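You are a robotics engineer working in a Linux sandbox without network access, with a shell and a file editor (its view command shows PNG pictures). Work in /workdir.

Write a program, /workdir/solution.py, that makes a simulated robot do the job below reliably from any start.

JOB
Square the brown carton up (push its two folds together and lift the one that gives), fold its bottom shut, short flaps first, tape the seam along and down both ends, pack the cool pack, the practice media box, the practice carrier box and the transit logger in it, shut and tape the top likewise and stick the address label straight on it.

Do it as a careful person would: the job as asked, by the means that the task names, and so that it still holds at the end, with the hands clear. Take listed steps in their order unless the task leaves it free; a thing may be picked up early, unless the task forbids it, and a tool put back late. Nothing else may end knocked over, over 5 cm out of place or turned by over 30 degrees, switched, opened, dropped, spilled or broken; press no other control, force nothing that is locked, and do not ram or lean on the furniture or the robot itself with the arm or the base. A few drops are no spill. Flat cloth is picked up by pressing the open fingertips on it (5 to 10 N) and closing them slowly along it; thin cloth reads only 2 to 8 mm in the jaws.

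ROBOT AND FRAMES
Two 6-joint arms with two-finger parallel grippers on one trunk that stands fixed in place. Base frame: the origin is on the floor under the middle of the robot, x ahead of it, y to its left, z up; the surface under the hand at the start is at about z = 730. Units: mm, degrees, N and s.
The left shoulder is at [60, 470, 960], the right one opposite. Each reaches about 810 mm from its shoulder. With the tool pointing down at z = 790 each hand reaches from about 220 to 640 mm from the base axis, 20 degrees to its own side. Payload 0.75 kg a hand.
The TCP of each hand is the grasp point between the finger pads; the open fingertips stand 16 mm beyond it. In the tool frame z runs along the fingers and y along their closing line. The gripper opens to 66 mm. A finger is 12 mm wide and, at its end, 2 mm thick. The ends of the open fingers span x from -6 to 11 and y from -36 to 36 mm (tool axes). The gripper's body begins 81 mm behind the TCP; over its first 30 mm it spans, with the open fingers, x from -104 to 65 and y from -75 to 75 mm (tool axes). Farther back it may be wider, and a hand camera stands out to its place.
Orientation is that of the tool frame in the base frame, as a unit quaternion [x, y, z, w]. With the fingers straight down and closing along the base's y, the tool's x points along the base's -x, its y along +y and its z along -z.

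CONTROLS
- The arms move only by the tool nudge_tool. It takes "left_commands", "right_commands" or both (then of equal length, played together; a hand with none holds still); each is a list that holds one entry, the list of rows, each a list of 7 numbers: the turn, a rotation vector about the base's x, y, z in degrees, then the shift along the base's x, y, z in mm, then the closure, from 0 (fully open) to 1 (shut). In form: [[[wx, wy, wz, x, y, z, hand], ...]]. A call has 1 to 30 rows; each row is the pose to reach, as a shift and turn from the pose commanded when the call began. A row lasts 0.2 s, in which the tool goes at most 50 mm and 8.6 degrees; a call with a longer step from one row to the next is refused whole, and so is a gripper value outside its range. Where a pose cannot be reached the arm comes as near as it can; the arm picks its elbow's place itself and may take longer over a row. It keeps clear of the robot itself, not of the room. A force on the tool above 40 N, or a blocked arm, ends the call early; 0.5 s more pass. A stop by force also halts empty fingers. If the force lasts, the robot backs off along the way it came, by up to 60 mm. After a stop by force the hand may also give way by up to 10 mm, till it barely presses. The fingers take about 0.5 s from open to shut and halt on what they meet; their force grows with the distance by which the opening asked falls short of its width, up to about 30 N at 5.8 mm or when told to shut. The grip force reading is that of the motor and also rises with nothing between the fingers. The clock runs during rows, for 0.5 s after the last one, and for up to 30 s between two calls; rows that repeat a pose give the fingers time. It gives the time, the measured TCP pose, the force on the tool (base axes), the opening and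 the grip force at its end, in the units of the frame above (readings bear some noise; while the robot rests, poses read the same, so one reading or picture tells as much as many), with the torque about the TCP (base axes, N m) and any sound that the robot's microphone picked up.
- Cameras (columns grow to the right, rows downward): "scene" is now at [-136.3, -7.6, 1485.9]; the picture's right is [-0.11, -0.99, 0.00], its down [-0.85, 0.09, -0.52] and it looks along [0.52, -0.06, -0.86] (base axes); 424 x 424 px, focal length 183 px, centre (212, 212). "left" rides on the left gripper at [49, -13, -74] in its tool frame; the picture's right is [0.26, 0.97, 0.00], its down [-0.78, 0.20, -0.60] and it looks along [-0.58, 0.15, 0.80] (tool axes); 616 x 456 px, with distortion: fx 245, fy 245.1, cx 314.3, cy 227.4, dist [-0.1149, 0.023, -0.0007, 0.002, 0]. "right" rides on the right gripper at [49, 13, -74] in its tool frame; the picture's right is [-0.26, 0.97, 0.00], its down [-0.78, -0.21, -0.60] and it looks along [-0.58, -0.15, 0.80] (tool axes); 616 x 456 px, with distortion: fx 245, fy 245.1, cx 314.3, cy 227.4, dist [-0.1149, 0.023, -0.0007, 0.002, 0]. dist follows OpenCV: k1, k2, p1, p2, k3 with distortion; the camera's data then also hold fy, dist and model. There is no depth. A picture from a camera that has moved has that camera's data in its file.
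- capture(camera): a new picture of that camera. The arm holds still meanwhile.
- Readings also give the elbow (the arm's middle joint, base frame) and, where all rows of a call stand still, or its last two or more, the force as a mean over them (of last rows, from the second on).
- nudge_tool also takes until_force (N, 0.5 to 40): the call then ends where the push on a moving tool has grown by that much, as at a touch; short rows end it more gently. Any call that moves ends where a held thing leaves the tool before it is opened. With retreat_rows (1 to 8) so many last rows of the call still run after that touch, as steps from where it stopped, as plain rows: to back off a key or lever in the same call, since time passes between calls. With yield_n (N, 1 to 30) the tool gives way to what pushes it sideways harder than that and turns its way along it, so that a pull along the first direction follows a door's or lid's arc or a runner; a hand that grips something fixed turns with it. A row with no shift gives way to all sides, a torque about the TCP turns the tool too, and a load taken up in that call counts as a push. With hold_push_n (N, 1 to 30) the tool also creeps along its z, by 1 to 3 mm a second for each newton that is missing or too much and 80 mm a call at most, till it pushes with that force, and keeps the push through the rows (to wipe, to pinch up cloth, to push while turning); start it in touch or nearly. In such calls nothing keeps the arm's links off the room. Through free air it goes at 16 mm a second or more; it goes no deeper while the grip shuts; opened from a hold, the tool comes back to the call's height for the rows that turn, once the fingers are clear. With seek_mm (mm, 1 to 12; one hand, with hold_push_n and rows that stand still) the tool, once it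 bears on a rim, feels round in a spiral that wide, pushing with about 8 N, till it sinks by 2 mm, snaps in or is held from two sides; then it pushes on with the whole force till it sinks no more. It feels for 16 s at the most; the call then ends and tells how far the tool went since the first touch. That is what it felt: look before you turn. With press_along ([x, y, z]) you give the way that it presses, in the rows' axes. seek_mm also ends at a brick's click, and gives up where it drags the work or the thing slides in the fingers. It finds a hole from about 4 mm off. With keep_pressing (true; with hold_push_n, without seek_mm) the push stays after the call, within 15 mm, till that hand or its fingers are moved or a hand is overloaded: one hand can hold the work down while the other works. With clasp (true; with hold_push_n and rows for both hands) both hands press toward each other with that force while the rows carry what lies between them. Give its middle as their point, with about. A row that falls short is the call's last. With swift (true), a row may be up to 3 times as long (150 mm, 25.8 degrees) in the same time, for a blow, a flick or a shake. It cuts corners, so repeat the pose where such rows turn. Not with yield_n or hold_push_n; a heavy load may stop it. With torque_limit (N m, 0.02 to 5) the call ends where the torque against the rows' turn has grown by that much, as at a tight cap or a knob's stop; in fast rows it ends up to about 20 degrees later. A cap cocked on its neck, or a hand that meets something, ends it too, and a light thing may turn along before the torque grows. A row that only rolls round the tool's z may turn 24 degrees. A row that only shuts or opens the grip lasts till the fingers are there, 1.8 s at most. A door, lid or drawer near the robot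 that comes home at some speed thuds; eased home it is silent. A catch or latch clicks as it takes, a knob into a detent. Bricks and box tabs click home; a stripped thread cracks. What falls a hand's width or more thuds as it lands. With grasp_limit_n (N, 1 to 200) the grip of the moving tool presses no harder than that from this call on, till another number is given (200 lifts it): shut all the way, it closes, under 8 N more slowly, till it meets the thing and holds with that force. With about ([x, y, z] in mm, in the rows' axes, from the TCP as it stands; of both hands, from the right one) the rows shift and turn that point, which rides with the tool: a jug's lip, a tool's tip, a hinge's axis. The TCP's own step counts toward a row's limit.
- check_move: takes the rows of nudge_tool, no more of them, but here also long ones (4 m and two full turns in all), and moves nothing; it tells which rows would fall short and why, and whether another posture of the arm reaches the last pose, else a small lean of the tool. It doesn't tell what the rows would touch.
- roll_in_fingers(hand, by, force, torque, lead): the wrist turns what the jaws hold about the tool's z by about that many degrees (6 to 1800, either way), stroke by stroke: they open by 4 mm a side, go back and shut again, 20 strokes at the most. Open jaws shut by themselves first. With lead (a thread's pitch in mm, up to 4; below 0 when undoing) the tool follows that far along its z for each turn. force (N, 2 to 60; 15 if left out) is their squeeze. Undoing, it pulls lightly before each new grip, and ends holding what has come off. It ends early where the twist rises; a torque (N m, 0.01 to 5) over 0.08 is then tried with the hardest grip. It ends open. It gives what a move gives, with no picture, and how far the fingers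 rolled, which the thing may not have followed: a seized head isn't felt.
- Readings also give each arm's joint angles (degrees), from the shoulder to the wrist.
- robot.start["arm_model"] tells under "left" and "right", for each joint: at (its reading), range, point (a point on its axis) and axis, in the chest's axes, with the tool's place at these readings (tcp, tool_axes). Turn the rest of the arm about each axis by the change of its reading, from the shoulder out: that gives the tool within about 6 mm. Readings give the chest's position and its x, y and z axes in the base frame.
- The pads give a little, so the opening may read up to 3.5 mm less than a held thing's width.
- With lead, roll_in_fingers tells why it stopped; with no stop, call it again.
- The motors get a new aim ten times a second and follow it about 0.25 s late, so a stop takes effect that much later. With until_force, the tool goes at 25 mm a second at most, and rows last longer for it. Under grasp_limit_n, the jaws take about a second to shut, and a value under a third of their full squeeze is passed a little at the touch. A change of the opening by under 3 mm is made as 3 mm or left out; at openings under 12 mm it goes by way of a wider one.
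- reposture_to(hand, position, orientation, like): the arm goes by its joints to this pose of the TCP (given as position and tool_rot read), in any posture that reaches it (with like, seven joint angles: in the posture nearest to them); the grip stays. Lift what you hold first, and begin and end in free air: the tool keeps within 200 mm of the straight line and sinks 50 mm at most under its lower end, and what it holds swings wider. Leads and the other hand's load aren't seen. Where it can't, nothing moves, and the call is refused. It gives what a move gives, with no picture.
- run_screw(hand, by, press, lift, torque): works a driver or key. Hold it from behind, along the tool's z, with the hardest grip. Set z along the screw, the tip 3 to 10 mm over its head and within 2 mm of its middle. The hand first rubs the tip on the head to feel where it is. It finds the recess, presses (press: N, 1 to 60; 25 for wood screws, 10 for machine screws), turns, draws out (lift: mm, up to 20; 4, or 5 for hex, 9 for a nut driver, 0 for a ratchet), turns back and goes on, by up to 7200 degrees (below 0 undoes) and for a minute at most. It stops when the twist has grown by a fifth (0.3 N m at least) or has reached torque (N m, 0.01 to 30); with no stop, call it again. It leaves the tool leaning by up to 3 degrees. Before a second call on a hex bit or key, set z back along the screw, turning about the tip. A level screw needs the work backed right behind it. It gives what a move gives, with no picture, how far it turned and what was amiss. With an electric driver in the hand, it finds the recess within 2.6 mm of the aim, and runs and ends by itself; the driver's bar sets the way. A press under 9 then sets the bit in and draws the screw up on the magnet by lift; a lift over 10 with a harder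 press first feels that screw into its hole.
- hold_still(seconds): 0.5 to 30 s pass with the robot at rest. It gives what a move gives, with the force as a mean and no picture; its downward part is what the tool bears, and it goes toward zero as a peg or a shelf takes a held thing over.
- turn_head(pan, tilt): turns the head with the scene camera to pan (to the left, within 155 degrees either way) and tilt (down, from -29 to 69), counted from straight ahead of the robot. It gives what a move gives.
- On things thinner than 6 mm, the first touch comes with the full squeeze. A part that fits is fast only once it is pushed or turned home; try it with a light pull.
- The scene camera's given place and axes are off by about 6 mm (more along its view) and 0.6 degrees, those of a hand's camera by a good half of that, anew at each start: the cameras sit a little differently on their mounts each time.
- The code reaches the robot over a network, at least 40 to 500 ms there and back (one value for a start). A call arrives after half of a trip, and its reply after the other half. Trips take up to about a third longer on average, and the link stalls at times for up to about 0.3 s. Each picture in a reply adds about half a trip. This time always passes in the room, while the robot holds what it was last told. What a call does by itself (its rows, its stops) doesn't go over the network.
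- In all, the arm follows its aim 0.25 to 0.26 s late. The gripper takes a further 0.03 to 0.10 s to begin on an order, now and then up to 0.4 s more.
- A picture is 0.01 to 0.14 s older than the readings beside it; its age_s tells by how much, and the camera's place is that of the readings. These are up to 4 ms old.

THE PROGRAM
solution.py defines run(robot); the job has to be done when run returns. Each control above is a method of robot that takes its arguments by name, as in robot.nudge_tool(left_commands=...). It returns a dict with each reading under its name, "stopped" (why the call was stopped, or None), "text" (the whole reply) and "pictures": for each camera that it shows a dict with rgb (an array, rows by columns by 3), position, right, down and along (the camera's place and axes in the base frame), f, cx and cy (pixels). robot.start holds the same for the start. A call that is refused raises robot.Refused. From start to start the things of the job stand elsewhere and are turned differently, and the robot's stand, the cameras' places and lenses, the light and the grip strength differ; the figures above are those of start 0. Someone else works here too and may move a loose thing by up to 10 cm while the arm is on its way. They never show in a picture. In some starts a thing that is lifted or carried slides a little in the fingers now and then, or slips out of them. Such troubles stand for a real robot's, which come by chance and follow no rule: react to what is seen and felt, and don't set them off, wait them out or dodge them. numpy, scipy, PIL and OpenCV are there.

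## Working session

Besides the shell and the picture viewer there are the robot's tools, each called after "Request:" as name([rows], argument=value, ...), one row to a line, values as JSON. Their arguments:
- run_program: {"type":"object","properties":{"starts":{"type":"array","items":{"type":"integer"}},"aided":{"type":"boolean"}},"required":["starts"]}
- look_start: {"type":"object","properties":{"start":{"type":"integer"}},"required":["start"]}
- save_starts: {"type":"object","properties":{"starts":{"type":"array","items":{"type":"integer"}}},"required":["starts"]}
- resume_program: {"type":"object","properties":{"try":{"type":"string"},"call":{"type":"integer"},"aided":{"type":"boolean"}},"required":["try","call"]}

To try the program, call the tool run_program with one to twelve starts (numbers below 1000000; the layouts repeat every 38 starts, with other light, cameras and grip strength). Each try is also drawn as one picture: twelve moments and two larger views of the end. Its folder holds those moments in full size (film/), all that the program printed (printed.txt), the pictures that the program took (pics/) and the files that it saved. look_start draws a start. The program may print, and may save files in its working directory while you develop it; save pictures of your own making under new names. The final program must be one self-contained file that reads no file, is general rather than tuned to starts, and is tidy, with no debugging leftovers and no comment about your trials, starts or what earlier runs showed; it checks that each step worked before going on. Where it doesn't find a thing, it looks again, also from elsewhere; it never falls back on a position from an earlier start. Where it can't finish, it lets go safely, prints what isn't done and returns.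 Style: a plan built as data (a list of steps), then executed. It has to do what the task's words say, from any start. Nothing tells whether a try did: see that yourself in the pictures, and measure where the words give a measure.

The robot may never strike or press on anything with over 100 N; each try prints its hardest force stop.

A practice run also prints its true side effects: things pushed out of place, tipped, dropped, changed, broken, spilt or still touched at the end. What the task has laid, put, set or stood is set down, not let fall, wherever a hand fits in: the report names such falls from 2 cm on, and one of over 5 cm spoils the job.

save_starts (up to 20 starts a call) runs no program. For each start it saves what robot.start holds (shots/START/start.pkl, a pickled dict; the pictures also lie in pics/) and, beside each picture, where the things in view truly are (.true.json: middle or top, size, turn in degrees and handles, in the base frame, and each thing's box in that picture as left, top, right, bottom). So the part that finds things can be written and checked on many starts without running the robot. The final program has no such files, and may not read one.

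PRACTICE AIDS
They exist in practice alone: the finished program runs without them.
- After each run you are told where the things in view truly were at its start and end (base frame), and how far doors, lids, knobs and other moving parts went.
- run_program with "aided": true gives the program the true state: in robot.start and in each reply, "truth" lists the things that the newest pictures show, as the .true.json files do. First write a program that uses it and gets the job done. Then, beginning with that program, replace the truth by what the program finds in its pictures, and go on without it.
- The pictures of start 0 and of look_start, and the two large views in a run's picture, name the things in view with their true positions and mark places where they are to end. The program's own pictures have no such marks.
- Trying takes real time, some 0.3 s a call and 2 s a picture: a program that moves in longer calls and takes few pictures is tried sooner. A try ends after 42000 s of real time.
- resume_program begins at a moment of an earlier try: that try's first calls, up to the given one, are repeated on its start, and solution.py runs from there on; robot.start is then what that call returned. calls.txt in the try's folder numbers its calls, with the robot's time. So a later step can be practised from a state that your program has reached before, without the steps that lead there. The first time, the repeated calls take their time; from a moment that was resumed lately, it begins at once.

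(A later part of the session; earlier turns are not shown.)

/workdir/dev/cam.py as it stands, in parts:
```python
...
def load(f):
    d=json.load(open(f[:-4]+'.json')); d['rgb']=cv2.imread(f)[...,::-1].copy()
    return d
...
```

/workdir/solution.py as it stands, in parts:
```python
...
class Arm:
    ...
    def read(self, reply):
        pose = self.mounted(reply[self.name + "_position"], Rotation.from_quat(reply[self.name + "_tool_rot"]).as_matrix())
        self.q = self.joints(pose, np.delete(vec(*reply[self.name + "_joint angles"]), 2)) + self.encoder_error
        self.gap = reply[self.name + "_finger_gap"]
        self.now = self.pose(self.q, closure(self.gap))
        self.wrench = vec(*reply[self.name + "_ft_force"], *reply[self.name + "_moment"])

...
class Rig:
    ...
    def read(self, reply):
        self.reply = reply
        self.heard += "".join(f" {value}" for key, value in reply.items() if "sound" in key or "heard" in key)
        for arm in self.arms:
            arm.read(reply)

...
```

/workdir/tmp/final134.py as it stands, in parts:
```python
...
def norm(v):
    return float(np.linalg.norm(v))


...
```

```bash
cd /workdir && sed -n 1,107p src/h_tape.py; cat dev/addon.py | head -90
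```

```text
# ---------------------------------------------------------------- taping

TAPING_SPOT = Place(418, -119, 21.5)
GUN_GRIP, GUN_ROLLER, GUN_WEIGHT = vec(49, 0, 17), vec(234, -33, 29), vec(125, 10, 29)
GUN_TOE, GUN_RIDGE = vec(243, -38, 0), unit((-88, 108, 0))  # the line on which it rests when its handle is propped up
GUN_HOLD = rot_y(-4) @ DOWN
GUN_ALOFT = vec(43, -18, 122, -104, 116, -10)
FIRST_YAW = 20  # the most with which the wrist gets the gun to the first end
LAST_BEND = 42  # a straighter elbow at the last end makes the joints' friction read as a great force
WALL = HALF_LENGTH + 12  # where the roller's axis is when it touches an end wall
LANDING = -101  # where it comes down on the top
HEADINGS = (-118, -100, -25, 60, 108, 119), (-4, 3, -5, -11, -20, -36)  # places along the seam, and the gun's lean


def warmth(view, full=0.15):
    """For each pixel: 1 where it is reddish, like the tape, and -1 where it is bluish, like the gun."""
    r, g, b = channels(view)
    return np.clip((r - b) / (r + g + b + 0.05) / full, -1, 1)


def excess_red(view):
    """For each pixel: how much more red light than blue it sends, which white glare does not change."""
    r, _, b = channels(view) ** 2.2
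    return r - b


class HeldGun:
    """How the tape gun sits in the right hand, and the strokes that its roller makes on the carton."""

    def __init__(self, job):
        self.job, self.rig, self.arm = job, job.rig, job.rig.right
        self.slip = self.hub_error = np.zeros(2)
        self.overhang = self.aside = self.steering = 0.0
        self.laid, self.pressure = LANDING, 9.0
        for self.skew in range(7):
            if self.arm.joints(self.at(WALL + 2, -14, -68)[self.arm])[2] > ELBOW_KINK + LAST_BEND:
                break

    def in_tool(self, points, slip):
        return (points - GUN_GRIP + X * self.overhang) @ rotation((0, *slip)).T @ GUN_HOLD

    def means(self, values, view, points, slips):
        placed = np.array([self.in_tool(points, slip) for slip in slips]) @ self.arm.now.R.T + self.arm.now.p
        return sample(values, view, placed).mean(1)

    def seen_overhang(self):
        """How far the gun has slid forward in the fingers, by where its handle seems to end."""
        view, = self.rig.look(self.arm)
        values, xs = warmth(view), np.arange(30, 150)
        along = [self.means(values, view, np.array([(x, y, 43) for y in (-2, 1, 4)]), [self.slip])[0] for x in xs]
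        return max((xs[np.cumsum(along).argmin()] + self.overhang - 72) / 2.2, -5)

    def seen_slip(self):
        """How far the gun has turned in the fingers: by the hub in its roll and, where it shows, by its roller's black end."""
        view, = self.rig.look(self.arm)
        slips = np.mgrid[-20:22, -12:12:0.5].reshape(2, -1).T
        slips = slips[slips @ (1, -2) <= 30]  # beyond that, the handle's end would be taken for the hub
        roll, hub = (self.means(warmth(view), view, np.vstack([disc(*GUN_HUB, radius)[0] for radius in radii]), slips)
                     for radii in ((39, 43, 47), (25, 29, 33)))
        if (roll - hub).max() < 0.2 or not 15 < self.arm.gap < 28:
            raise Trouble("the tape gun has slipped")
        unlikely = 0.012 * np.maximum(abs(slips[:, 1]), 2)
        guess, level = slips[(roll - hub - unlikely).argmax()] + self.hub_error, colours(view)[2]
        around = cv2.morphologyEx(np.pad(level, ((0, 21), (0, 0))), cv2.MORPH_CLOSE, np.ones((21, 1)))[:-21]
        changes, end = np.mgrid[-4:4.1:0.25, -5:5.1:0.5].reshape(2, -1).T, GUN_ROLLER + skin((-8, -9, 25), (8, 9, 25), 4)
        darkness, colour = (self.means(values, view, end, guess + changes) for values in (1 - level / (around + 0.03), warmth(view, 0.5)))
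        scores = darkness - np.maximum(colour - 0.27, 0) - 0.006 * (changes ** 2).sum(1)
        change = changes[scores.argmax()] * (scores.max() > 0.5)
        self.hub_error = np.clip(self.hub_error + 0.3 * change, -4.5, 4.5)
        return guess + change

    def measure(self, rolling=False):
        """A roller that bears on the card does not skid. The hand follows it till the gun is upright, and then steers it."""
        pitch, twist = self.seen_slip()
        self.slip = np.clip(pitch, min(self.slip[0], -1), max(self.slip[0], 2)) if rolling else pitch, twist
        self.steering = np.clip(self.roller((pitch, twist))[0] - self.aside - 2, -12, 3) if rolling else self.steering / 2

    def at(self, y, z, heading=None, force=(0, 0)):
        """The roller at y along the seam and z above it, the gun's head turned from straight down toward y."""
        c, s = cos_sin(np.interp(y, *HEADINGS) if heading is None else heading)
        lid, righting = self.job.box.lid, rot_y(np.clip(self.slip[0], -1, 6) - self.slip[0])
        yaws = min(FIRST_YAW - lid.yaw, 0), self.steering, self.steering, self.skew
        R = rot_z(np.interp(y, (-115, -90, 82, 108), yaws)) @ frame(-X, (0, s, -c)) @ righting @ GUN_HOLD
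        return {self.arm: lid.pose((self.aside, y, z), R, self.in_tool(GUN_ROLLER, self.slip), (0, *force), SHUT)}

    def roller(self, slip=None):
        return self.job.box.lid.local(self.arm.now.p + self.arm.now.R @ self.in_tool(GUN_ROLLER, self.slip if slip is None else slip))

    def lay(self, *stations, **pace):
        """Move, and tell how often tape was heard to come off the roll."""
        before = self.rig.heard.count("rip")
        self.rig.move(*stations, **pace)
        return self.rig.heard.count("rip") - before

    def insist(self, stroke, *arguments):
        """Make a stroke, if need be again and a little to either side, till it lays tape."""
        holding_down = {self.rig.left: self.rig.left.goal}
        for attempt, self.aside in enumerate((self.aside, -4, 4)):
            try:
                if stroke(attempt, *arguments):
                    return
            except Overload:  # a stop slackens both arms
                self.rig.move(holding_down, speed=5)
        raise Trouble("no tape comes off the gun")



# ======== DEV ADD-ON
import pickle,time,sys,base64,zlib
np.set_printoptions(precision=1,suppress=True,linewidth=220,legacy='1.21')
def I(v): return '['+' '.join('%d'%round(x) for x in np.ravel(v))+']'
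def log(*a):
    with open('log.txt','a') as f: print(*a,file=f)
def caller():
    f=sys._getframe(2)
    while f.f_code.co_name in('travel','approach','park','<lambda>','wrapped','move','settle','find','see_box','lay','<dictcomp>','<listcomp>'): f=f.f_back
    return f.f_code.co_name,f.f_lineno
def true_box(T):
    th=[180-t['now'] if 'back' in n else t['now'] for n,t in T.items() if n.endswith('wall')]; th=th[0] if th else 90
    c,s=cos_sin(th); M={'front':vec(0,75*c,-75*s-1.75),'back':vec(0,-75*c,75*s+1.75),'left':vec(0,110+1.75*s,1.75*c),'right':vec(0,-110-1.75*s,-1.75*c)}; A=[];B=[]
    for n,t in T.items():
        w=n.split()
        if n=='brown carton': A.append(M['front']); B.append(t['centre'])
        elif w[-1]=='wall': A.append(M[w[2]]); B.append(t['centre'])
        elif w[-1]=='flap': A.append(M[w[2]]+X*(1 if w[3]=='top' else -1)*(50.75 if w[2] in('front','back') else 47)); B.append(t['pivot'])
    if len(A)<3: return '?'
    A=np.array(A);B=SPY.mine(np.array(B,float)); R=Rotation.align_vectors(B-B.mean(0),A-A.mean(0))[0].as_matrix(); O=B.mean(0)-R@A.mean(0)-Z*TABLE
    fl=' '.join(''.join(w[0] for w in n.split()[2:4])+'%d'%t['now'] for n,t in sorted(T.items(),key=lambda a:a[0].split()[::-1]) if 'flap' in n and abs(t['now'])>2.5)
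    yaw=bearing(-R[0,1],R[1,1]); u=rot_z(-yaw)@R[:,0]
    return f"T{I((*O[:2],yaw,O[2]))} p{bearing(-u[2],u[0]):.0f} r{R[2,1]*57.3:.0f} s{th-90:.0f} {fl}"
def true_place(thing,T,raw=False):
    n={GUN:'blue tape gun',FLAT:'brown carton'}.get(thing,thing.name); t=T.get(n)
    if not t: return None
    p=vec(*(t['handles'][0] if thing is GUN else t['centre'])); yaw=t['yaw']+90*(thing in(LABEL,FLAT))
    return p if raw else vec(*SPY.mine(p)[:2],yaw+SPY.yaw,p[2]-TABLE,t['tilt'])
class Spy:
    def __init__(s,robot): s.r=robot; s.start=robot.start; s.Refused=robot.Refused; s.n=0; s.T={}; s.all={}; s.yaw=0; s.shift=ZERO; s.clock=0
    def mine(s,p): return p@rot_z(s.yaw).T+s.shift
    def __getattr__(s,name):
        def call(**k):
            s.n+=1; o=getattr(s.r,name)(**k)
            if name=='capture': s.T.update({t['name']:t for t in o.get('truth',[])}); s.all.update(s.T)
            else: s.T={}; s.clock=o.get('clock',0)
            if o.get('stopped'): log('  STOP',s.n,o['stopped'][:400])
            for l in o['text'].splitlines():
                if 'short' in l: log('  SHORT',s.n,l[:10],l[50:170])
            return o
        return call
def note(rig,kind):
    fn,line=caller(); job=JOB; F=job.box.rim if job.box and not job.box.pitch and fn not in('pick','take_gun') else job.places.get(FLAT,ROOM) if fn in('buckle','slide_flat') else ROOM
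    heard=rig.heard[HEARD[0]:] if len(rig.heard)>=HEARD[0] else rig.heard; HEARD[0]=len(rig.heard); n=SPY.n; extra=''
    if fn in WATCH and kind=='m':
        SPY.capture(camera='scene'); extra=true_box(SPY.T)
        for a,h in job.held.items():
            t=true_place(h[0],SPY.T); extra+=' held'+I(t) if t is not None else ''
            if h[0] is GUN and t is not None:
                t=SPY.T['blue tape gun']; o,c=(SPY.mine(vec(*p)) for p in (t['handles'][0],t['centre'])); G=a.now.R@GUN_HOLD.T; w=np.degrees(np.cross(unit((93,17.5,0)),unit((c-o)@G)))
                extra='R'+I(job.box.lid.local(c+G@rotation(w)@vec(141,-50.5,0)))+'w'+I(w[1:])+' '+extra
    if GUNS and job.held.get(rig.right,[0])[0] is GUN and job.box: extra='roller'+I(GUNS[-1].roller())+' '+extra
    log(n,'%.0f'%SPY.clock,kind,f'{fn}:{line}',*[a.name[0]+I(F.local(a.now.tip))+'e'+I((a.now.tip-a.goal.tip)@F.R)+('g%.0f'%a.gap if a.gap<64 else '')+('F'+I(a.wrench[:3]) if norm(a.wrench[:3])>22 else '')+('b'+I(a.bias*10) if abs(a.bias[1:3]).max()>.6 else '') for a in rig.arms],heard.strip(),extra)
def wrap(cls,name,after):
    f=getattr(cls,name)
    def wrapped(s,*a,**k):
        r=f(s,*a,**k); after(s,r,*a); return r
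    setattr(cls,name,wrapped)
HEARD=[0]; GUNS=[]; JOB=SPY=None
wrap(Rig,'move',lambda s,r,*a:note(s,'m')); wrap(Rig,'travel',lambda s,r,*a:note(s,'t')); wrap(Rig,'settle',lambda s,r,*a:note(s,'s'))
wrap(Job,'find',lambda s,r,t,*a:log('  find',t.name,I(r[:3]),*['T'+I(p) for p in [true_place(t,SPY.T)] if p is not None]))
wrap(Box,'fitted',lambda s,r,*a:log('  box',I(r[0][:4]),'s%.0f'%r[0].shear,I(r[0][6:10]),'%.2f'%r[1],true_box(SPY.T)))
wrap(HeldGun,'__init__',lambda s,r,*a:GUNS.append(s))
def gun_truth(s,r,*a):
    t=SPY.T.get('blue tape gun'); out=''
    if t:
        o,c=(GUN_HOLD@s.arm.now.R.T@(SPY.mine(vec(*p))-s.arm.now.p) for p in (t['handles'][0],t['centre'])); w=np.degrees(np.cross(unit((93,17.5,0)),unit(c-o))); out='T'+I((*(o+rotation(w)@vec(46,0,0)),*w[1:]))
    log('  gun',vec(*r),I(GUN_HOLD@s.in_tool(GUN_ROLLER,r)-GUN_ROLLER+GUN_GRIP),out)
wrap(HeldGun,'seen_slip',gun_truth)
_lab=see_label
def see_label(job):
    g=label_spot(job.box)
    try: r=_lab(job); log('  label',r); return r
    finally: t=true_place(LABEL,SPY.T); t is None or log('   true',I(g.local(vec(*t[:2],t[3]+TABLE))),'%.1f'%(t[2]-g.yaw),t[4])
_bare=bare_spots
def bare_spots(*a): r=_bare(*a); log('  bare',r); return r
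def keep(rig,views,*a):
    with open('views.pkl','ab') as f:
        for k,v in enumerate(views): pickle.dump((SPY.n-len(views)+1+k,v.camera.name,v.camera.white,v.p,v.R,v.K,v.dist,v.camera.arm and tuple(v.camera.arm.now),dict(SPY.T),SPY.yaw,SPY.shift,JOB.box and tuple(JOB.box),caller()),f)
wrap(Rig,'look',keep)
THINGS={t.name:t for t in (*ITEMS.values(),GUN,LABEL,FLAT)}
def flat(o):
    if isinstance(o,Thing): return ('thing',o.name)
    if isinstance(o,Arm): return ('arm',o.name)
    if isinstance(o,dict): return ('dict',[(flat(k),flat(v)) for k,v in o.items()])
    if isinstance(o,(tuple,list,set)): return (type(o).__name__,[flat(x) for x in o])
    return ('raw',o)
def grow(o):
```

```bash
cd /workdir && cat > tmp/leaf.py <<'E'
import glob,json,numpy as np,cv2
from PIL import Image
best=[]
for f in glob.glob('/workdir/runs/134_start3*/pics/*.json')+glob.glob('/workdir/runs/00[0-6]*/pics/*.json'):
    a=json.load(open(f)); p=np.array(a['position']); d=np.array([713,-32,863])-p; r=np.linalg.norm(d)
    c=d@np.array(a['along'])/r
    if c>0.85: best.append((r/ (d[0]/r)**.5 if d[0]>0 else 1e9,f))
best.sort(); print(best[:8])
ims=[np.array(Image.open(f[:-4]+'png').convert('RGB')) for _,f in best[:2]]
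Image.fromarray(cv2.resize(np.hstack(ims),None,fx=1.6,fy=1.6,interpolation=cv2.INTER_CUBIC)).save('/workdir/tmp/m.png')
E
python3 tmp/leaf.py; ls tmp | grep -i "card\|leaf"; ls runs | head -5; cat runs/134_start371/pics/$(ls runs/134_start371/pics | sort -n | tail -2 | head -1)
```

```text
[(np.float64(427.76502896853293), '/workdir/runs/134_start365/pics/491_left.json'), (np.float64(430.2427016777205), '/workdir/runs/134_start365/pics/163_right.json'), (np.float64(434.944971445175), '/workdir/runs/134_start363/pics/134_right.json'), (np.float64(438.31055824272744), '/workdir/runs/134_start368/pics/138_right.json'), (np.float64(439.6989458272694), '/workdir/runs/134_start364/pics/138_right.json'), (np.float64(441.52174869638844), '/workdir/runs/134_start372/pics/138_right.json'), (np.float64(444.0528836430357), '/workdir/runs/134_start369/pics/146_right.json'), (np.float64(452.7057865102052), '/workdir/runs/134_start366/pics/177_right.json')]
leaf.py
002_start1
003_start3
004_start3
005_start3
005_start41
{"position": [400.8, 24.0, 1001.7], "right": [-0.9603, -0.1357, 0.2438], "down": [-0.2005, 0.9433, -0.2647], "along": [-0.194, -0.303, -0.933], "f": 245.0, "cx": 314.3, "cy": 227.4, "fy": 245.1, "dist": [-0.1149, 0.023, -0.0007, 0.002, 0], "model": "radial", "age_s": 0.048}
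```

View /workdir/tmp/m.png

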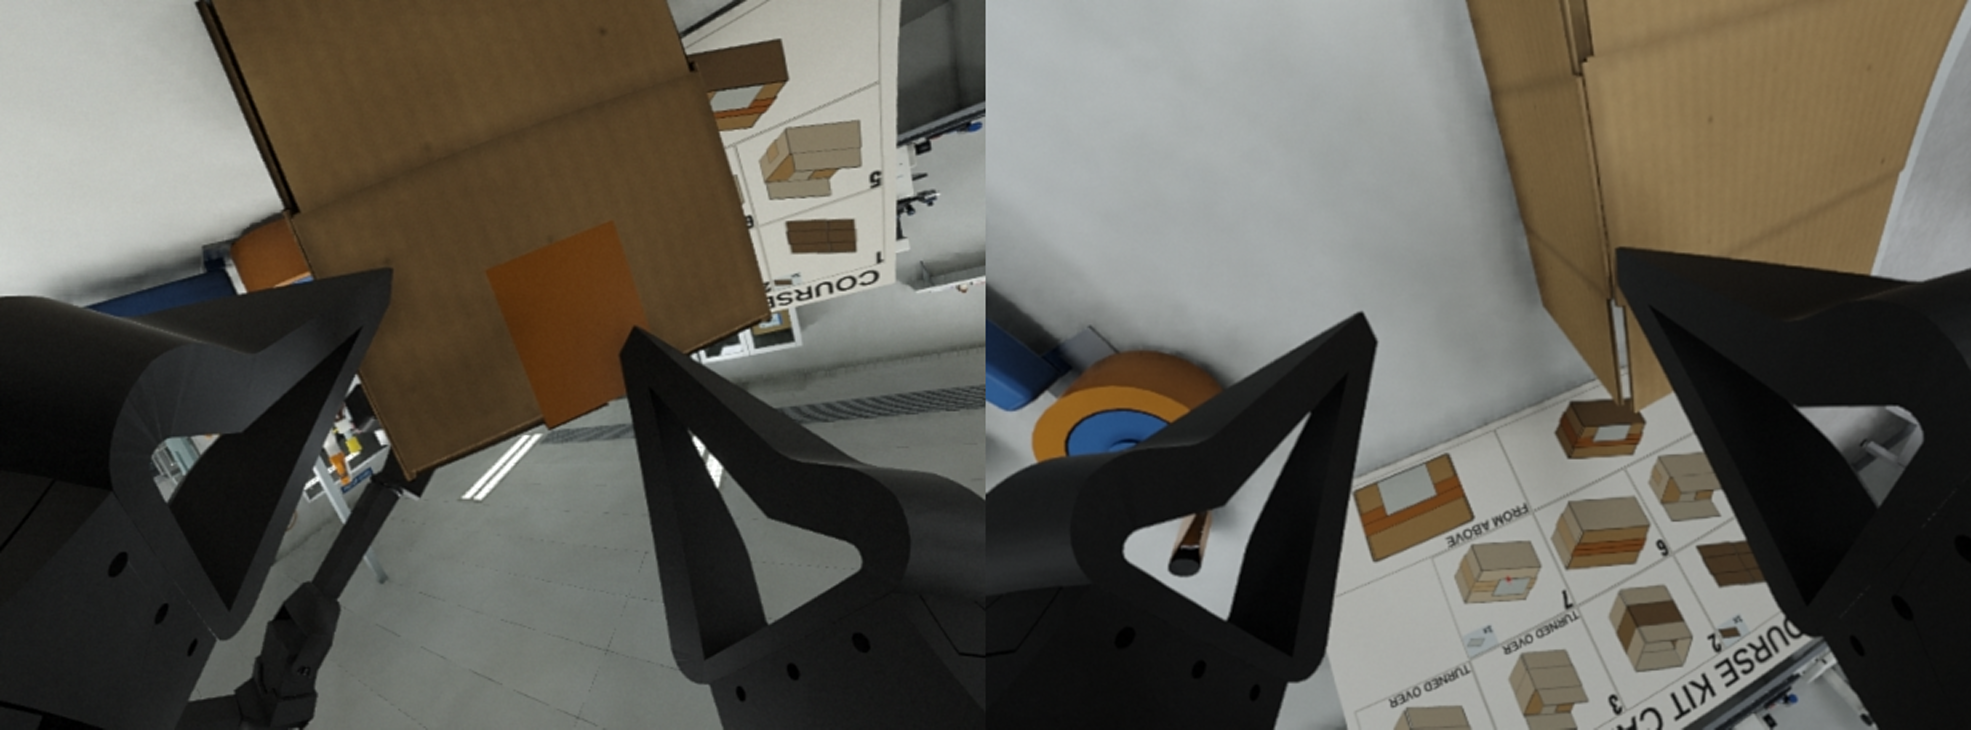

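```bash
cd /workdir; python3 - <<'E'
import ast,re,collections,tokenize
src=open('solution.py').read(); t=ast.parse(src)
words=collections.Counter(re.findall(r'\w+',src))
defs=[n.name for n in ast.walk(t) if isinstance(n,(ast.FunctionDef,ast.ClassDef))]
defs+=[x.id for n in t.body if isinstance(n,ast.Assign) for tg in n.targets for x in ast.walk(tg) if isinstance(x,ast.Name)]
print('unused',[d for d in defs if words[d]<2])
print('longest',max(map(len,src.splitlines())))
for k in tokenize.generate_tokens(open('solution.py').readline):
    if k.type==tokenize.COMMENT and '-----' not in k.string: print(k.start[0],k.string)
E
grep -n -i "print(\|trial\|debug\|todo\|earlier run\|start [0-9]" solution.py; head -3 solution.py
```

```text
unused ['run']
longest 139
161 # N m per radian
162 # degrees by which a moving joint trails
163 # degrees per N m of the arm's own weight
189 # weight and where it acts, and points on the carried thing, in tool axes
190 # as measured
191 # as wanted
192 # as told to the motors, without and with the allowance for friction
193 # how far the aim is in doubt, from 0 to 1
291 # right hand: place, along, right
599 # hue, and the saturation from which it counts
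601 # A part's faces show its cue, but for so many last ones, the holes. Print, blur or glare may hide all but the share that is due.
793 # across, the other way round, and that about its stripe
901 # height of the carton's middle
983 # for each arm that holds something, how to put it down again
986 # at which the end walls of the half opened carton are thought to stand
987 # whether tape holds the upper flaps shut
988 # as they lie now
989 # what has slipped out of the fingers and has yet to be found
990 # how high the right and the left half of the carton are filled
1076 # the lens resolves best near its edge
1101 # about the vertical, about the closing line, and along the item
1185 # or else it already rests on something
1255 # it may lie anywhere in there
1335 # they would meet on the way
1344 # it will sweep another part of the table
1583 # from this fold on, a long flap keeps the short ones down
1737 # the line on which it rests when its handle is propped up
1740 # the most with which the wrist gets the gun to the first end
1741 # a straighter elbow at the last end makes the joints' friction read as a great force
1742 # where the roller's axis is when it touches an end wall
1743 # where it comes down on the top
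1744 # places along the seam, and the gun's lean
1789 # beyond that, the handle's end would be taken for the hub
1834 # a stop slackens both arms
1897 # the hand has to stay above the robot's stand
1901 # the carton begins to give way
2099 # the look is askew if the carton has shifted
2108 # on the carton's top
2109 # where the fingertips hold the label
2110 # where they are, from there, when the drooping label's lowest corner touches down
2111 # degrees by which it turns as it is laid down
2113 # the hand's heading and pitch, best first
2319 # whatever has gone wrong, the hands have to let go
722:                for trial in (best + step, best - step):
723:                    value = score(trial)
725:                        best, top = trial, value
951:            trial = Box(*values).resting()
952:            return [Part("brown", 1, trial.middle.world(trial.faces()), due=self.brown)]
1132:        return min(16, *(min(block.gap(flanks), block.gap(footprint(item, place)) + 12) for block in blocks))
1194:def footprint(item, place):
1203:        points = footprint(item, place)
1228:        depth = -min(block.gap(footprint(item, job.places[item])) for block in keep_clear)
2320:        print(f"{name}: {trouble}")
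2344:            print("Not done:", "; ".join(step.name for step in PLAN[index:]))
2346:    print("Done.")
"""Erect, fill, tape and label a carton with a two-armed robot. Units: mm, degrees, N."""
import contextlib
import itertools
```

Request:
run_program(starts=[375,376,377,378,379,380,381,382,383,384,385,386])

```text
start 375: the program ran to its end; ended at 1379 s after 770 calls; force stops 0; side effects: none; picture: runs/135_start375/film.png
truly, at the start (base frame, mm): brown carton middle [335.0, -169.0, 732.0], turned -81.0 degrees; cool pack middle [325.0, 75.0, 742.0], turned 127.0 degrees; brown carton inside top [291.0, -176.0, 808.0], turned -81.0 degrees; practice media box middle [291.0, 252.0, 749.0], turned -90.0 degrees; practice carrier box middle [503.0, 190.0, 743.0], turned -139.0 degrees; transit logger middle [392.0, 322.0, 739.0], turned -73.0 degrees; address label middle [385.0, -651.0, 806.0], turned -124.0 degrees; brown carton back wall middle [360.0, -316.0, 741.0], turned to 178.0 degrees (shut 90.0, open 0.0); brown carton back top flap middle [448.0, -302.0, 741.0], turned to 0.0 degrees (shut 90.0, open 0.0); brown carton back bottom flap middle [272.0, -331.0, 741.0], turned to 0.0 degrees (shut 90.0, open 0.0); brown carton left top flap middle [413.0, -120.0, 738.0], turned to 0.0 degrees (shut 90.0, open 0.0); brown carton left wall middle [330.0, -134.0, 738.0], turned to 2.0 degrees (shut 90.0, open 0.0); brown carton front top flap middle [423.0, -154.0, 732.0], turned to 0.0 degrees (shut 90.0, open 0.0); blue tape gun middle [497.0, -505.0, 759.0], turned 2.0 degrees; brown carton left bottom flap middle [246.0, -148.0, 738.0], turned to 0.0 degrees (shut 90.0, open 0.0); label feeder middle [407.0, -666.0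, 767.0], turned -124.0 degrees
truly, at the end (base frame, mm): brown carton middle [497.0, -88.0, 782.0], turned -67.0 degrees; address label middle [419.0, -131.0, 835.0], turned 24.0 degrees; blue tape gun middle [505.0, -512.0, 759.0], turned -4.0 degrees; label feeder middle [407.0, -666.0, 767.0], turned -124.0 degrees; brown carton right top flap middle [455.0, -186.0, 829.0], turned to 89.9 degrees (shut 90.0, open 0.0); brown carton right wall middle [470.0, -221.0, 782.0], turned to 89.5 degrees (shut 90.0, open 0.0); brown carton back top flap middle [391.0, -133.0, 833.0], turned to 90.2 degrees (shut 90.0, open 0.0); brown carton back wall middle [356.0, -148.0, 782.0], turned to 90.5 degrees (shut 90.0, open 0.0); brown carton front top flap middle [462.0, -102.0, 833.0], turned to 90.2 degrees (shut 90.0, open 0.0); brown carton left wall middle [383.0, -15.0, 782.0], turned to 89.5 degrees (shut 90.0, open 0.0); brown carton left top flap middle [398.0, -50.0, 829.0], turned to 89.9 degrees (shut 90.0, open 0.0)
truly, parts that move: brown carton back wall turns from 90 (shut) to 0 (open) degrees: 178 at the start, 45 to 178 on the way, 90.5 at the end; brown carton back top flap turns from 90 (shut) to 0 (open) degrees: 0 at the start, -31.2 to 90.3 on the way, 90.2 at the end; brown carton back bottom flap turns from 90 (shut) to 0 (open) degrees: 0 at the start, 0 to 90.3 on the way, 90 at the end; brown carton left top flap turns from 90 (shut) to 0 (open) degrees: 0 at the start, 0 to 114.5 on the way, 89.9 at the end; brown carton left wall turns from 90 (shut) to 0 (open) degrees: 2 at the start, 2 to 135 on the way, 89.5 at the end; brown carton front top flap turns from 90 (shut) to 0 (open) degrees: 0 at the start, -42.2 to 90.3 on the way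, 90.2 at the end; brown carton left bottom flap turns from 90 (shut) to 0 (open) degrees: 0 at the start, 0 to 108.7 on the way, 89.7 at the end; brown carton front bottom flap turns from 90 (shut) to 0 (open) degrees: 0 at the start, 0 to 90.3 on the way, 90 at the end
open the flat carton: neither fold gave
Done.

start 376: the program ran to its end; ended at 1428 s after 782 calls; force stops 0; side effects: none; picture: runs/135_start376/film.png
truly, at the start (base frame, mm): brown carton middle [338.0, -17.0, 732.0], turned -79.0 degrees; cool pack middle [579.0, 264.0, 742.0], turned 68.0 degrees; brown carton inside top [294.0, -25.0, 808.0], turned -79.0 degrees; practice media box middle [322.0, 231.0, 749.0], turned -158.0 degrees; practice carrier box middle [471.0, 179.0, 743.0], turned -83.0 degrees; transit logger middle [410.0, 428.0, 739.0], turned -52.0 degrees; address label middle [400.0, -549.0, 806.0], turned -116.0 degrees; brown carton back wall middle [366.0, -164.0, 741.0], turned to 178.0 degrees (shut 90.0, open 0.0); brown carton left wall middle [331.0, 18.0, 738.0], turned to 2.0 degrees (shut 90.0, open 0.0); brown carton back bottom flap middle [278.0, -181.0, 741.0], turned to 0.0 degrees (shut 90.0, open 0.0); brown carton front bottom flap middle [250.0, -33.0, 732.0], turned to 0.0 degrees (shut 90.0, open 0.0); brown carton left bottom flap middle [248.0, 2.0, 738.0], turned to 0.0 degrees (shut 90.0, open 0.0); brown carton back top flap middle [453.0, -148.0, 741.0], turned to 0.0 degrees (shut 90.0, open 0.0); brown carton front top flap middle [425.0, 0.0, 732.0], turned to 0.0 degrees (shut 90.0, open 0.0); brown carton left top flap middle [415.0, 33.0, 738.0], turned to 0.0 degrees (shut 90.0, open 0.0); blue tape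 gun middle [418.0, -373.0, 759.0], turned 6.0 degrees
truly, at the end (base frame, mm): brown carton middle [486.0, -84.0, 782.0], turned -67.0 degrees; address label middle [404.0, -125.0, 835.0], turned 22.0 degrees; label feeder middle [423.0, -561.0, 767.0], turned -116.0 degrees; blue tape gun middle [423.0, -374.0, 759.0], turned 5.0 degrees; brown carton right top flap middle [444.0, -183.0, 829.0], turned to 89.9 degrees (shut 90.0, open 0.0); brown carton right wall middle [459.0, -218.0, 782.0], turned to 89.1 degrees (shut 90.0, open 0.0); brown carton back top flap middle [381.0, -131.0, 833.0], turned to 90.3 degrees (shut 90.0, open 0.0); brown carton back wall middle [345.0, -145.0, 782.0], turned to 90.9 degrees (shut 90.0, open 0.0); brown carton front top flap middle [451.0, -99.0, 833.0], turned to 90.2 degrees (shut 90.0, open 0.0); brown carton left wall middle [373.0, -12.0, 782.0], turned to 89.1 degrees (shut 90.0, open 0.0); brown carton left top flap middle [388.0, -47.0, 829.0], turned to 89.9 degrees (shut 90.0, open 0.0)
truly, parts that move: brown carton back wall turns from 90 (shut) to 0 (open) degrees: 178 at the start, 45 to 178 on the way, 90.9 at the end; brown carton left wall turns from 90 (shut) to 0 (open) degrees: 2 at the start, 2 to 135 on the way, 89.1 at the end; brown carton back bottom flap turns from 90 (shut) to 0 (open) degrees: 0 at the start, 0 to 90.3 on the way, 90 at the end; brown carton front bottom flap turns from 90 (shut) to 0 (open) degrees: 0 at the start, 0 to 90.3 on the way, 90 at the end; brown carton left bottom flap turns from 90 (shut) to 0 (open) degrees: 0 at the start, 0 to 108.5 on the way, 89.7 at the end; brown carton back top flap turns from 90 (shut) to 0 (open) degrees: 0 at the start, -31.3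 to 90.3 on the way, 90.3 at the end; brown carton front top flap turns from 90 (shut) to 0 (open) degrees: 0 at the start, -42.2 to 90.3 on the way, 90.2 at the end; brown carton left top flap turns from 90 (shut) to 0 (open) degrees: 0 at the start, 0 to 116.9 on the way, 89.9 at the end
tape the bottom: no tape comes off the gun
Done.

start 377: the program ran to its end; ended at 1113 s after 729 calls; force stops 0; side effects: none; picture: runs/135_start377/film.png
truly, at the start (base frame, mm): brown carton middle [424.0, -64.0, 732.0], turned -97.0 degrees; cool pack middle [335.0, 179.0, 742.0], turned -130.0 degrees; brown carton inside top [380.0, -59.0, 808.0], turned -97.0 degrees; practice media box middle [293.0, 391.0, 749.0], turned 4.0 degrees; practice carrier box middle [488.0, 355.0, 743.0], turned 93.0 degrees; transit logger middle [464.0, 114.0, 739.0], turned 105.0 degrees; address label middle [340.0, -561.0, 806.0], turned -94.0 degrees; brown carton left bottom flap middle [344.0, -20.0, 738.0], turned to 0.0 degrees (shut 90.0, open 0.0); brown carton front bottom flap middle [336.0, -54.0, 732.0], turned to 0.0 degrees (shut 90.0, open 0.0); brown carton left wall middle [428.0, -30.0, 738.0], turned to 2.0 degrees (shut 90.0, open 0.0); brown carton back bottom flap middle [318.0, -203.0, 741.0], turned to 0.0 degrees (shut 90.0, open 0.0); brown carton back wall middle [407.0, -213.0, 741.0], turned to 178.0 degrees (shut 90.0, open 0.0); brown carton left top flap middle [513.0, -39.0, 738.0], turned to 0.0 degrees (shut 90.0, open 0.0); brown carton front top flap middle [512.0, -75.0, 732.0], turned to 0.0 degrees (shut 90.0, open 0.0); brown carton back top flap middle [495.0, -224.0, 741.0], turned to 0.0 degrees (shut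 90.0, open 0.0)
truly, at the end (base frame, mm): brown carton middle [485.0, -88.0, 782.0], turned -69.0 degrees; address label middle [401.0, -113.0, 835.0], turned 20.0 degrees; label feeder middle [366.0, -563.0, 767.0], turned -94.0 degrees; blue tape gun middle [501.0, -414.0, 759.0], turned -6.0 degrees; brown carton right top flap middle [440.0, -187.0, 829.0], turned to 89.9 degrees (shut 90.0, open 0.0); brown carton right wall middle [454.0, -222.0, 782.0], turned to 87.8 degrees (shut 90.0, open 0.0); brown carton back top flap middle [379.0, -134.0, 833.0], turned to 90.2 degrees (shut 90.0, open 0.0); brown carton back wall middle [344.0, -148.0, 782.0], turned to 92.2 degrees (shut 90.0, open 0.0); brown carton front top flap middle [449.0, -101.0, 833.0], turned to 90.2 degrees (shut 90.0, open 0.0); brown carton left wall middle [374.0, -13.0, 782.0], turned to 87.8 degrees (shut 90.0, open 0.0); brown carton left top flap middle [389.0, -48.0, 829.0], turned to 89.9 degrees (shut 90.0, open 0.0)
truly, parts that move: brown carton left bottom flap turns from 90 (shut) to 0 (open) degrees: 0 at the start, 0 to 108.3 on the way, 89.7 at the end; brown carton front bottom flap turns from 90 (shut) to 0 (open) degrees: 0 at the start, 0 to 90.3 on the way, 90 at the end; brown carton left wall turns from 90 (shut) to 0 (open) degrees: 2 at the start, 2 to 135 on the way, 87.8 at the end; brown carton back bottom flap turns from 90 (shut) to 0 (open) degrees: 0 at the start, 0 to 90.4 on the way, 90 at the end; brown carton back wall turns from 90 (shut) to 0 (open) degrees: 178 at the start, 45 to 178 on the way, 92.2 at the end; brown carton left top flap turns from 90 (shut) to 0 (open) degrees: 0 at the start, 0 to 109.2 on the way, 89.9 at the end;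 brown carton front top flap turns from 90 (shut) to 0 (open) degrees: 0 at the start, -35.9 to 90.3 on the way, 90.2 at the end; brown carton back top flap turns from 90 (shut) to 0 (open) degrees: 0 at the start, -29.4 to 90.3 on the way, 90.2 at the end
open the flat carton: stopped in row 5 (left hand): the held thing left the tool
Done.

start 378: the program ran to its end; ended at 1166 s after 725 calls; force stops 0; side effects: none; picture: runs/135_start378/film.png
truly, at the start (base frame, mm): cool pack middle [334.0, 188.0, 742.0], turned 24.0 degrees; brown carton inside top [436.0, 26.0, 808.0], turned -90.0 degrees; practice media box middle [342.0, 407.0, 749.0], turned -52.0 degrees; practice carrier box middle [504.0, 204.0, 743.0], turned -39.0 degrees; transit logger middle [407.0, 286.0, 739.0], turned 94.0 degrees; address label middle [366.0, -554.0, 806.0], turned -121.0 degrees; brown carton back bottom flap middle [393.0, -124.0, 741.0], turned to 0.0 degrees (shut 90.0, open 0.0); brown carton front bottom flap middle [392.0, 26.0, 732.0], turned to 0.0 degrees (shut 90.0, open 0.0); brown carton left bottom flap middle [396.0, 61.0, 738.0], turned to 0.0 degrees (shut 90.0, open 0.0); brown carton back wall middle [482.0, -123.0, 741.0], turned to 178.0 degrees (shut 90.0, open 0.0); brown carton left wall middle [481.0, 62.0, 738.0], turned to 2.0 degrees (shut 90.0, open 0.0); brown carton back top flap middle [571.0, -123.0, 741.0], turned to 0.0 degrees (shut 90.0, open 0.0); brown carton front top flap middle [570.0, 27.0, 732.0], turned to 0.0 degrees (shut 90.0, open 0.0); brown carton left top flap middle [566.0, 62.0, 738.0], turned to 0.0 degrees (shut 90.0, open 0.0); blue tape gun middle [420.0, -394.0, 759.0], turned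 7.0 degrees
truly, at the end (base frame, mm): brown carton middle [489.0, -85.0, 782.0], turned -67.0 degrees; address label middle [406.0, -122.0, 835.0], turned 23.0 degrees; label feeder middle [388.0, -567.0, 767.0], turned -121.0 degrees; blue tape gun middle [427.0, -394.0, 759.0], turned 7.0 degrees; brown carton right top flap middle [448.0, -184.0, 829.0], turned to 90.0 degrees (shut 90.0, open 0.0); brown carton right wall middle [464.0, -219.0, 782.0], turned to 89.2 degrees (shut 90.0, open 0.0); brown carton back top flap middle [384.0, -132.0, 833.0], turned to 90.3 degrees (shut 90.0, open 0.0); brown carton back wall middle [349.0, -147.0, 782.0], turned to 90.8 degrees (shut 90.0, open 0.0); brown carton front top flap middle [454.0, -100.0, 833.0], turned to 90.3 degrees (shut 90.0, open 0.0); brown carton left wall middle [375.0, -13.0, 782.0], turned to 89.2 degrees (shut 90.0, open 0.0); brown carton left top flap middle [390.0, -48.0, 829.0], turned to 90.0 degrees (shut 90.0, open 0.0)
truly, parts that move: brown carton back bottom flap turns from 90 (shut) to 0 (open) degrees: 0 at the start, 0 to 90.3 on the way, 90 at the end; brown carton front bottom flap turns from 90 (shut) to 0 (open) degrees: 0 at the start, 0 to 90.3 on the way, 90 at the end; brown carton left bottom flap turns from 90 (shut) to 0 (open) degrees: 0 at the start, 0 to 107.8 on the way, 89.7 at the end; brown carton back wall turns from 90 (shut) to 0 (open) degrees: 178 at the start, 45 to 178 on the way, 90.8 at the end; brown carton left wall turns from 90 (shut) to 0 (open) degrees: 2 at the start, 2 to 135 on the way, 89.2 at the end; brown carton back top flap turns from 90 (shut) to 0 (open) degrees: 0 at the start, -30.7 to 90.3 on the way, 90.3 at the end; brown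 carton front top flap turns from 90 (shut) to 0 (open) degrees: 0 at the start, -42.5 to 90.3 on the way, 90.3 at the end; brown carton left top flap turns from 90 (shut) to 0 (open) degrees: 0 at the start, -1.2 to 109.2 on the way, 90 at the end
Done.

start 379: the program ran to its end; ended at 1508 s after 845 calls; force stops 1, the hardest at 40 N; side effects: none; picture: runs/135_start379/film.png
truly, at the start (base frame, mm): cool pack middle [315.0, 151.0, 742.0], turned 40.0 degrees; brown carton inside top [324.0, -98.0, 808.0], turned -1.0 degrees; practice media box middle [288.0, 334.0, 749.0], turned 33.0 degrees; practice carrier box middle [456.0, 153.0, 743.0], turned 1.0 degrees; transit logger middle [523.0, 295.0, 739.0], turned -35.0 degrees; address label middle [318.0, -597.0, 806.0], turned -101.0 degrees; brown carton front bottom flap middle [323.0, -142.0, 732.0], turned to 0.0 degrees (shut 90.0, open 0.0); brown carton left bottom flap middle [288.0, -137.0, 738.0], turned to 0.0 degrees (shut 90.0, open 0.0); brown carton back bottom flap middle [473.0, -146.0, 741.0], turned to 0.0 degrees (shut 90.0, open 0.0); blue tape gun middle [376.0, -351.0, 759.0], turned -1.0 degrees; brown carton left wall middle [290.0, -52.0, 738.0], turned to 2.0 degrees (shut 90.0, open 0.0); brown carton back wall middle [475.0, -57.0, 741.0], turned to 178.0 degrees (shut 90.0, open 0.0); brown carton left top flap middle [292.0, 33.0, 738.0], turned to 0.0 degrees (shut 90.0, open 0.0); brown carton front top flap middle [327.0, 36.0, 732.0], turned to 0.0 degrees (shut 90.0, open 0.0); brown carton back top flap middle [477.0, 32.0, 741.0], turned to 0.0 degrees (shut 90.0, open 0.0); carton leaflet middle [707.0, -206.0, 863.0], turned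 -89.0 degrees
truly, at the end (base frame, mm): brown carton middle [487.0, -92.0, 782.0], turned -69.0 degrees; address label middle [402.0, -125.0, 835.0], turned 20.0 degrees; label feeder middle [344.0, -602.0, 767.0], turned -101.0 degrees; blue tape gun middle [381.0, -350.0, 759.0], turned 0.0 degrees; brown carton right top flap middle [442.0, -190.0, 829.0], turned to 89.9 degrees (shut 90.0, open 0.0); brown carton right wall middle [457.0, -226.0, 782.0], turned to 88.4 degrees (shut 90.0, open 0.0); brown carton back top flap middle [381.0, -137.0, 833.0], turned to 90.2 degrees (shut 90.0, open 0.0); brown carton back wall middle [345.0, -151.0, 782.0], turned to 91.6 degrees (shut 90.0, open 0.0); brown carton front top flap middle [452.0, -105.0, 833.0], turned to 90.2 degrees (shut 90.0, open 0.0); brown carton left wall middle [376.0, -17.0, 782.0], turned to 88.4 degrees (shut 90.0, open 0.0); brown carton left top flap middle [391.0, -52.0, 829.0], turned to 89.9 degrees (shut 90.0, open 0.0)
truly, parts that move: brown carton front bottom flap turns from 90 (shut) to 0 (open) degrees: 0 at the start, 0 to 90.3 on the way, 90 at the end; brown carton left bottom flap turns from 90 (shut) to 0 (open) degrees: 0 at the start, 0 to 108.1 on the way, 89.7 at the end; brown carton back bottom flap turns from 90 (shut) to 0 (open) degrees: 0 at the start, 0 to 90.3 on the way, 90 at the end; brown carton left wall turns from 90 (shut) to 0 (open) degrees: 2 at the start, 2 to 135 on the way, 88.4 at the end; brown carton back wall turns from 90 (shut) to 0 (open) degrees: 178 at the start, 45 to 178 on the way, 91.6 at the end; brown carton left top flap turns from 90 (shut) to 0 (open) degrees: 0 at the start, 0 to 109.3 on the way, 89.9 at the end; brown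 carton front top flap turns from 90 (shut) to 0 (open) degrees: 0 at the start, -42.1 to 90.3 on the way, 90.2 at the end; brown carton back top flap turns from 90 (shut) to 0 (open) degrees: 0 at the start, -30.9 to 90.3 on the way, 90.2 at the end
tape the bottom: no tape comes off the gun
pack the transit logger: stopped in row 1 (left hand): the force on the tool passed its limit at 40 N
Done.

start 380: the program ran to its end; ended at 1125 s after 694 calls; force stops 0; side effects: course media was dropped, not set down; practice media box was let fall 30 cm into its place; picture: runs/135_start380/film.png
truly, at the start (base frame, mm): brown carton middle [492.0, 32.0, 732.0], turned -122.0 degrees; cool pack middle [496.0, 266.0, 742.0], turned -81.0 degrees; brown carton inside top [454.0, 56.0, 808.0], turned -122.0 degrees; practice media box middle [362.0, 320.0, 749.0], turned 135.0 degrees; practice carrier box middle [357.0, 445.0, 743.0], turned -161.0 degrees; transit logger middle [515.0, 377.0, 739.0], turned 26.0 degrees; address label middle [343.0, -519.0, 806.0], turned -62.0 degrees; brown carton back bottom flap middle [337.0, -47.0, 741.0], turned to 0.0 degrees (shut 90.0, open 0.0); brown carton back wall middle [412.0, -95.0, 741.0], turned to 178.0 degrees (shut 90.0, open 0.0); brown carton back top flap middle [487.0, -142.0, 741.0], turned to 0.0 degrees (shut 90.0, open 0.0); brown carton front bottom flap middle [417.0, 79.0, 732.0], turned to 0.0 degrees (shut 90.0, open 0.0); brown carton left bottom flap middle [439.0, 107.0, 738.0], turned to 0.0 degrees (shut 90.0, open 0.0); brown carton left wall middle [511.0, 61.0, 738.0], turned to 2.0 degrees (shut 90.0, open 0.0); brown carton front top flap middle [567.0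, -16.0, 732.0], turned to 0.0 degrees (shut 90.0, open 0.0); brown carton left top flap middle [583.0, 16.0, 738.0], turned to 0.0 degrees (shut 90.0, open 0.0); blue tape gun middle [487.0, -341.0, 759.0], turned 5.0 degrees
truly, at the end (base frame, mm): brown carton middle [494.0, -88.0, 782.0], turned -68.0 degrees; address label middle [408.0, -123.0, 835.0], turned 22.0 degrees; label feeder middle [366.0, -507.0, 767.0], turned -62.0 degrees; blue tape gun middle [488.0, -343.0, 759.0], turned 4.0 degrees; brown carton right top flap middle [450.0, -185.0, 829.0], turned to 89.9 degrees (shut 90.0, open 0.0); brown carton right wall middle [465.0, -221.0, 782.0], turned to 89.7 degrees (shut 90.0, open 0.0); brown carton back top flap middle [387.0, -132.0, 833.0], turned to 90.2 degrees (shut 90.0, open 0.0); brown carton back wall middle [352.0, -146.0, 782.0], turned to 90.3 degrees (shut 90.0, open 0.0); brown carton front top flap middle [459.0, -102.0, 833.0], turned to 90.2 degrees (shut 90.0, open 0.0); brown carton left wall middle [381.0, -13.0, 782.0], turned to 89.7 degrees (shut 90.0, open 0.0); brown carton left top flap middle [396.0, -49.0, 829.0], turned to 89.9 degrees (shut 90.0, open 0.0)
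truly, parts that move: brown carton back bottom flap turns from 90 (shut) to 0 (open) degrees: 0 at the start, 0 to 90.3 on the way, 90 at the end; brown carton back wall turns from 90 (shut) to 0 (open) degrees: 178 at the start, 45 to 178 on the way, 90.3 at the end; brown carton back top flap turns from 90 (shut) to 0 (open) degrees: 0 at the start, -30.3 to 90.3 on the way, 90.2 at the end; brown carton front bottom flap turns from 90 (shut) to 0 (open) degrees: 0 at the start, 0 to 90.3 on the way, 90 at the end; brown carton left bottom flap turns from 90 (shut) to 0 (open) degrees: 0 at the start, 0 to 108.6 on the way, 89.7 at the end; brown carton left wall turns from 90 (shut) to 0 (open) degrees: 2 at the start, 2 to 135 on the way, 89.7 at the end; brown carton front top flap turns from 90 (shut) to 0 (open) degrees: 0 at the start, -41.1 to 90.3 on the way, 90.2 at the end; brown carton left top flap turns from 90 (shut) to 0 (open) degrees: 0 at the start, 0 to 109 on the way, 89.9 at the end
pack the practice media box: stopped in row 11 (left hand): the held thing left the tool
Done.

start 381: the program ran to its end; ended at 1031 s after 689 calls; force stops 0; side effects: none; picture: runs/135_start381/film.png
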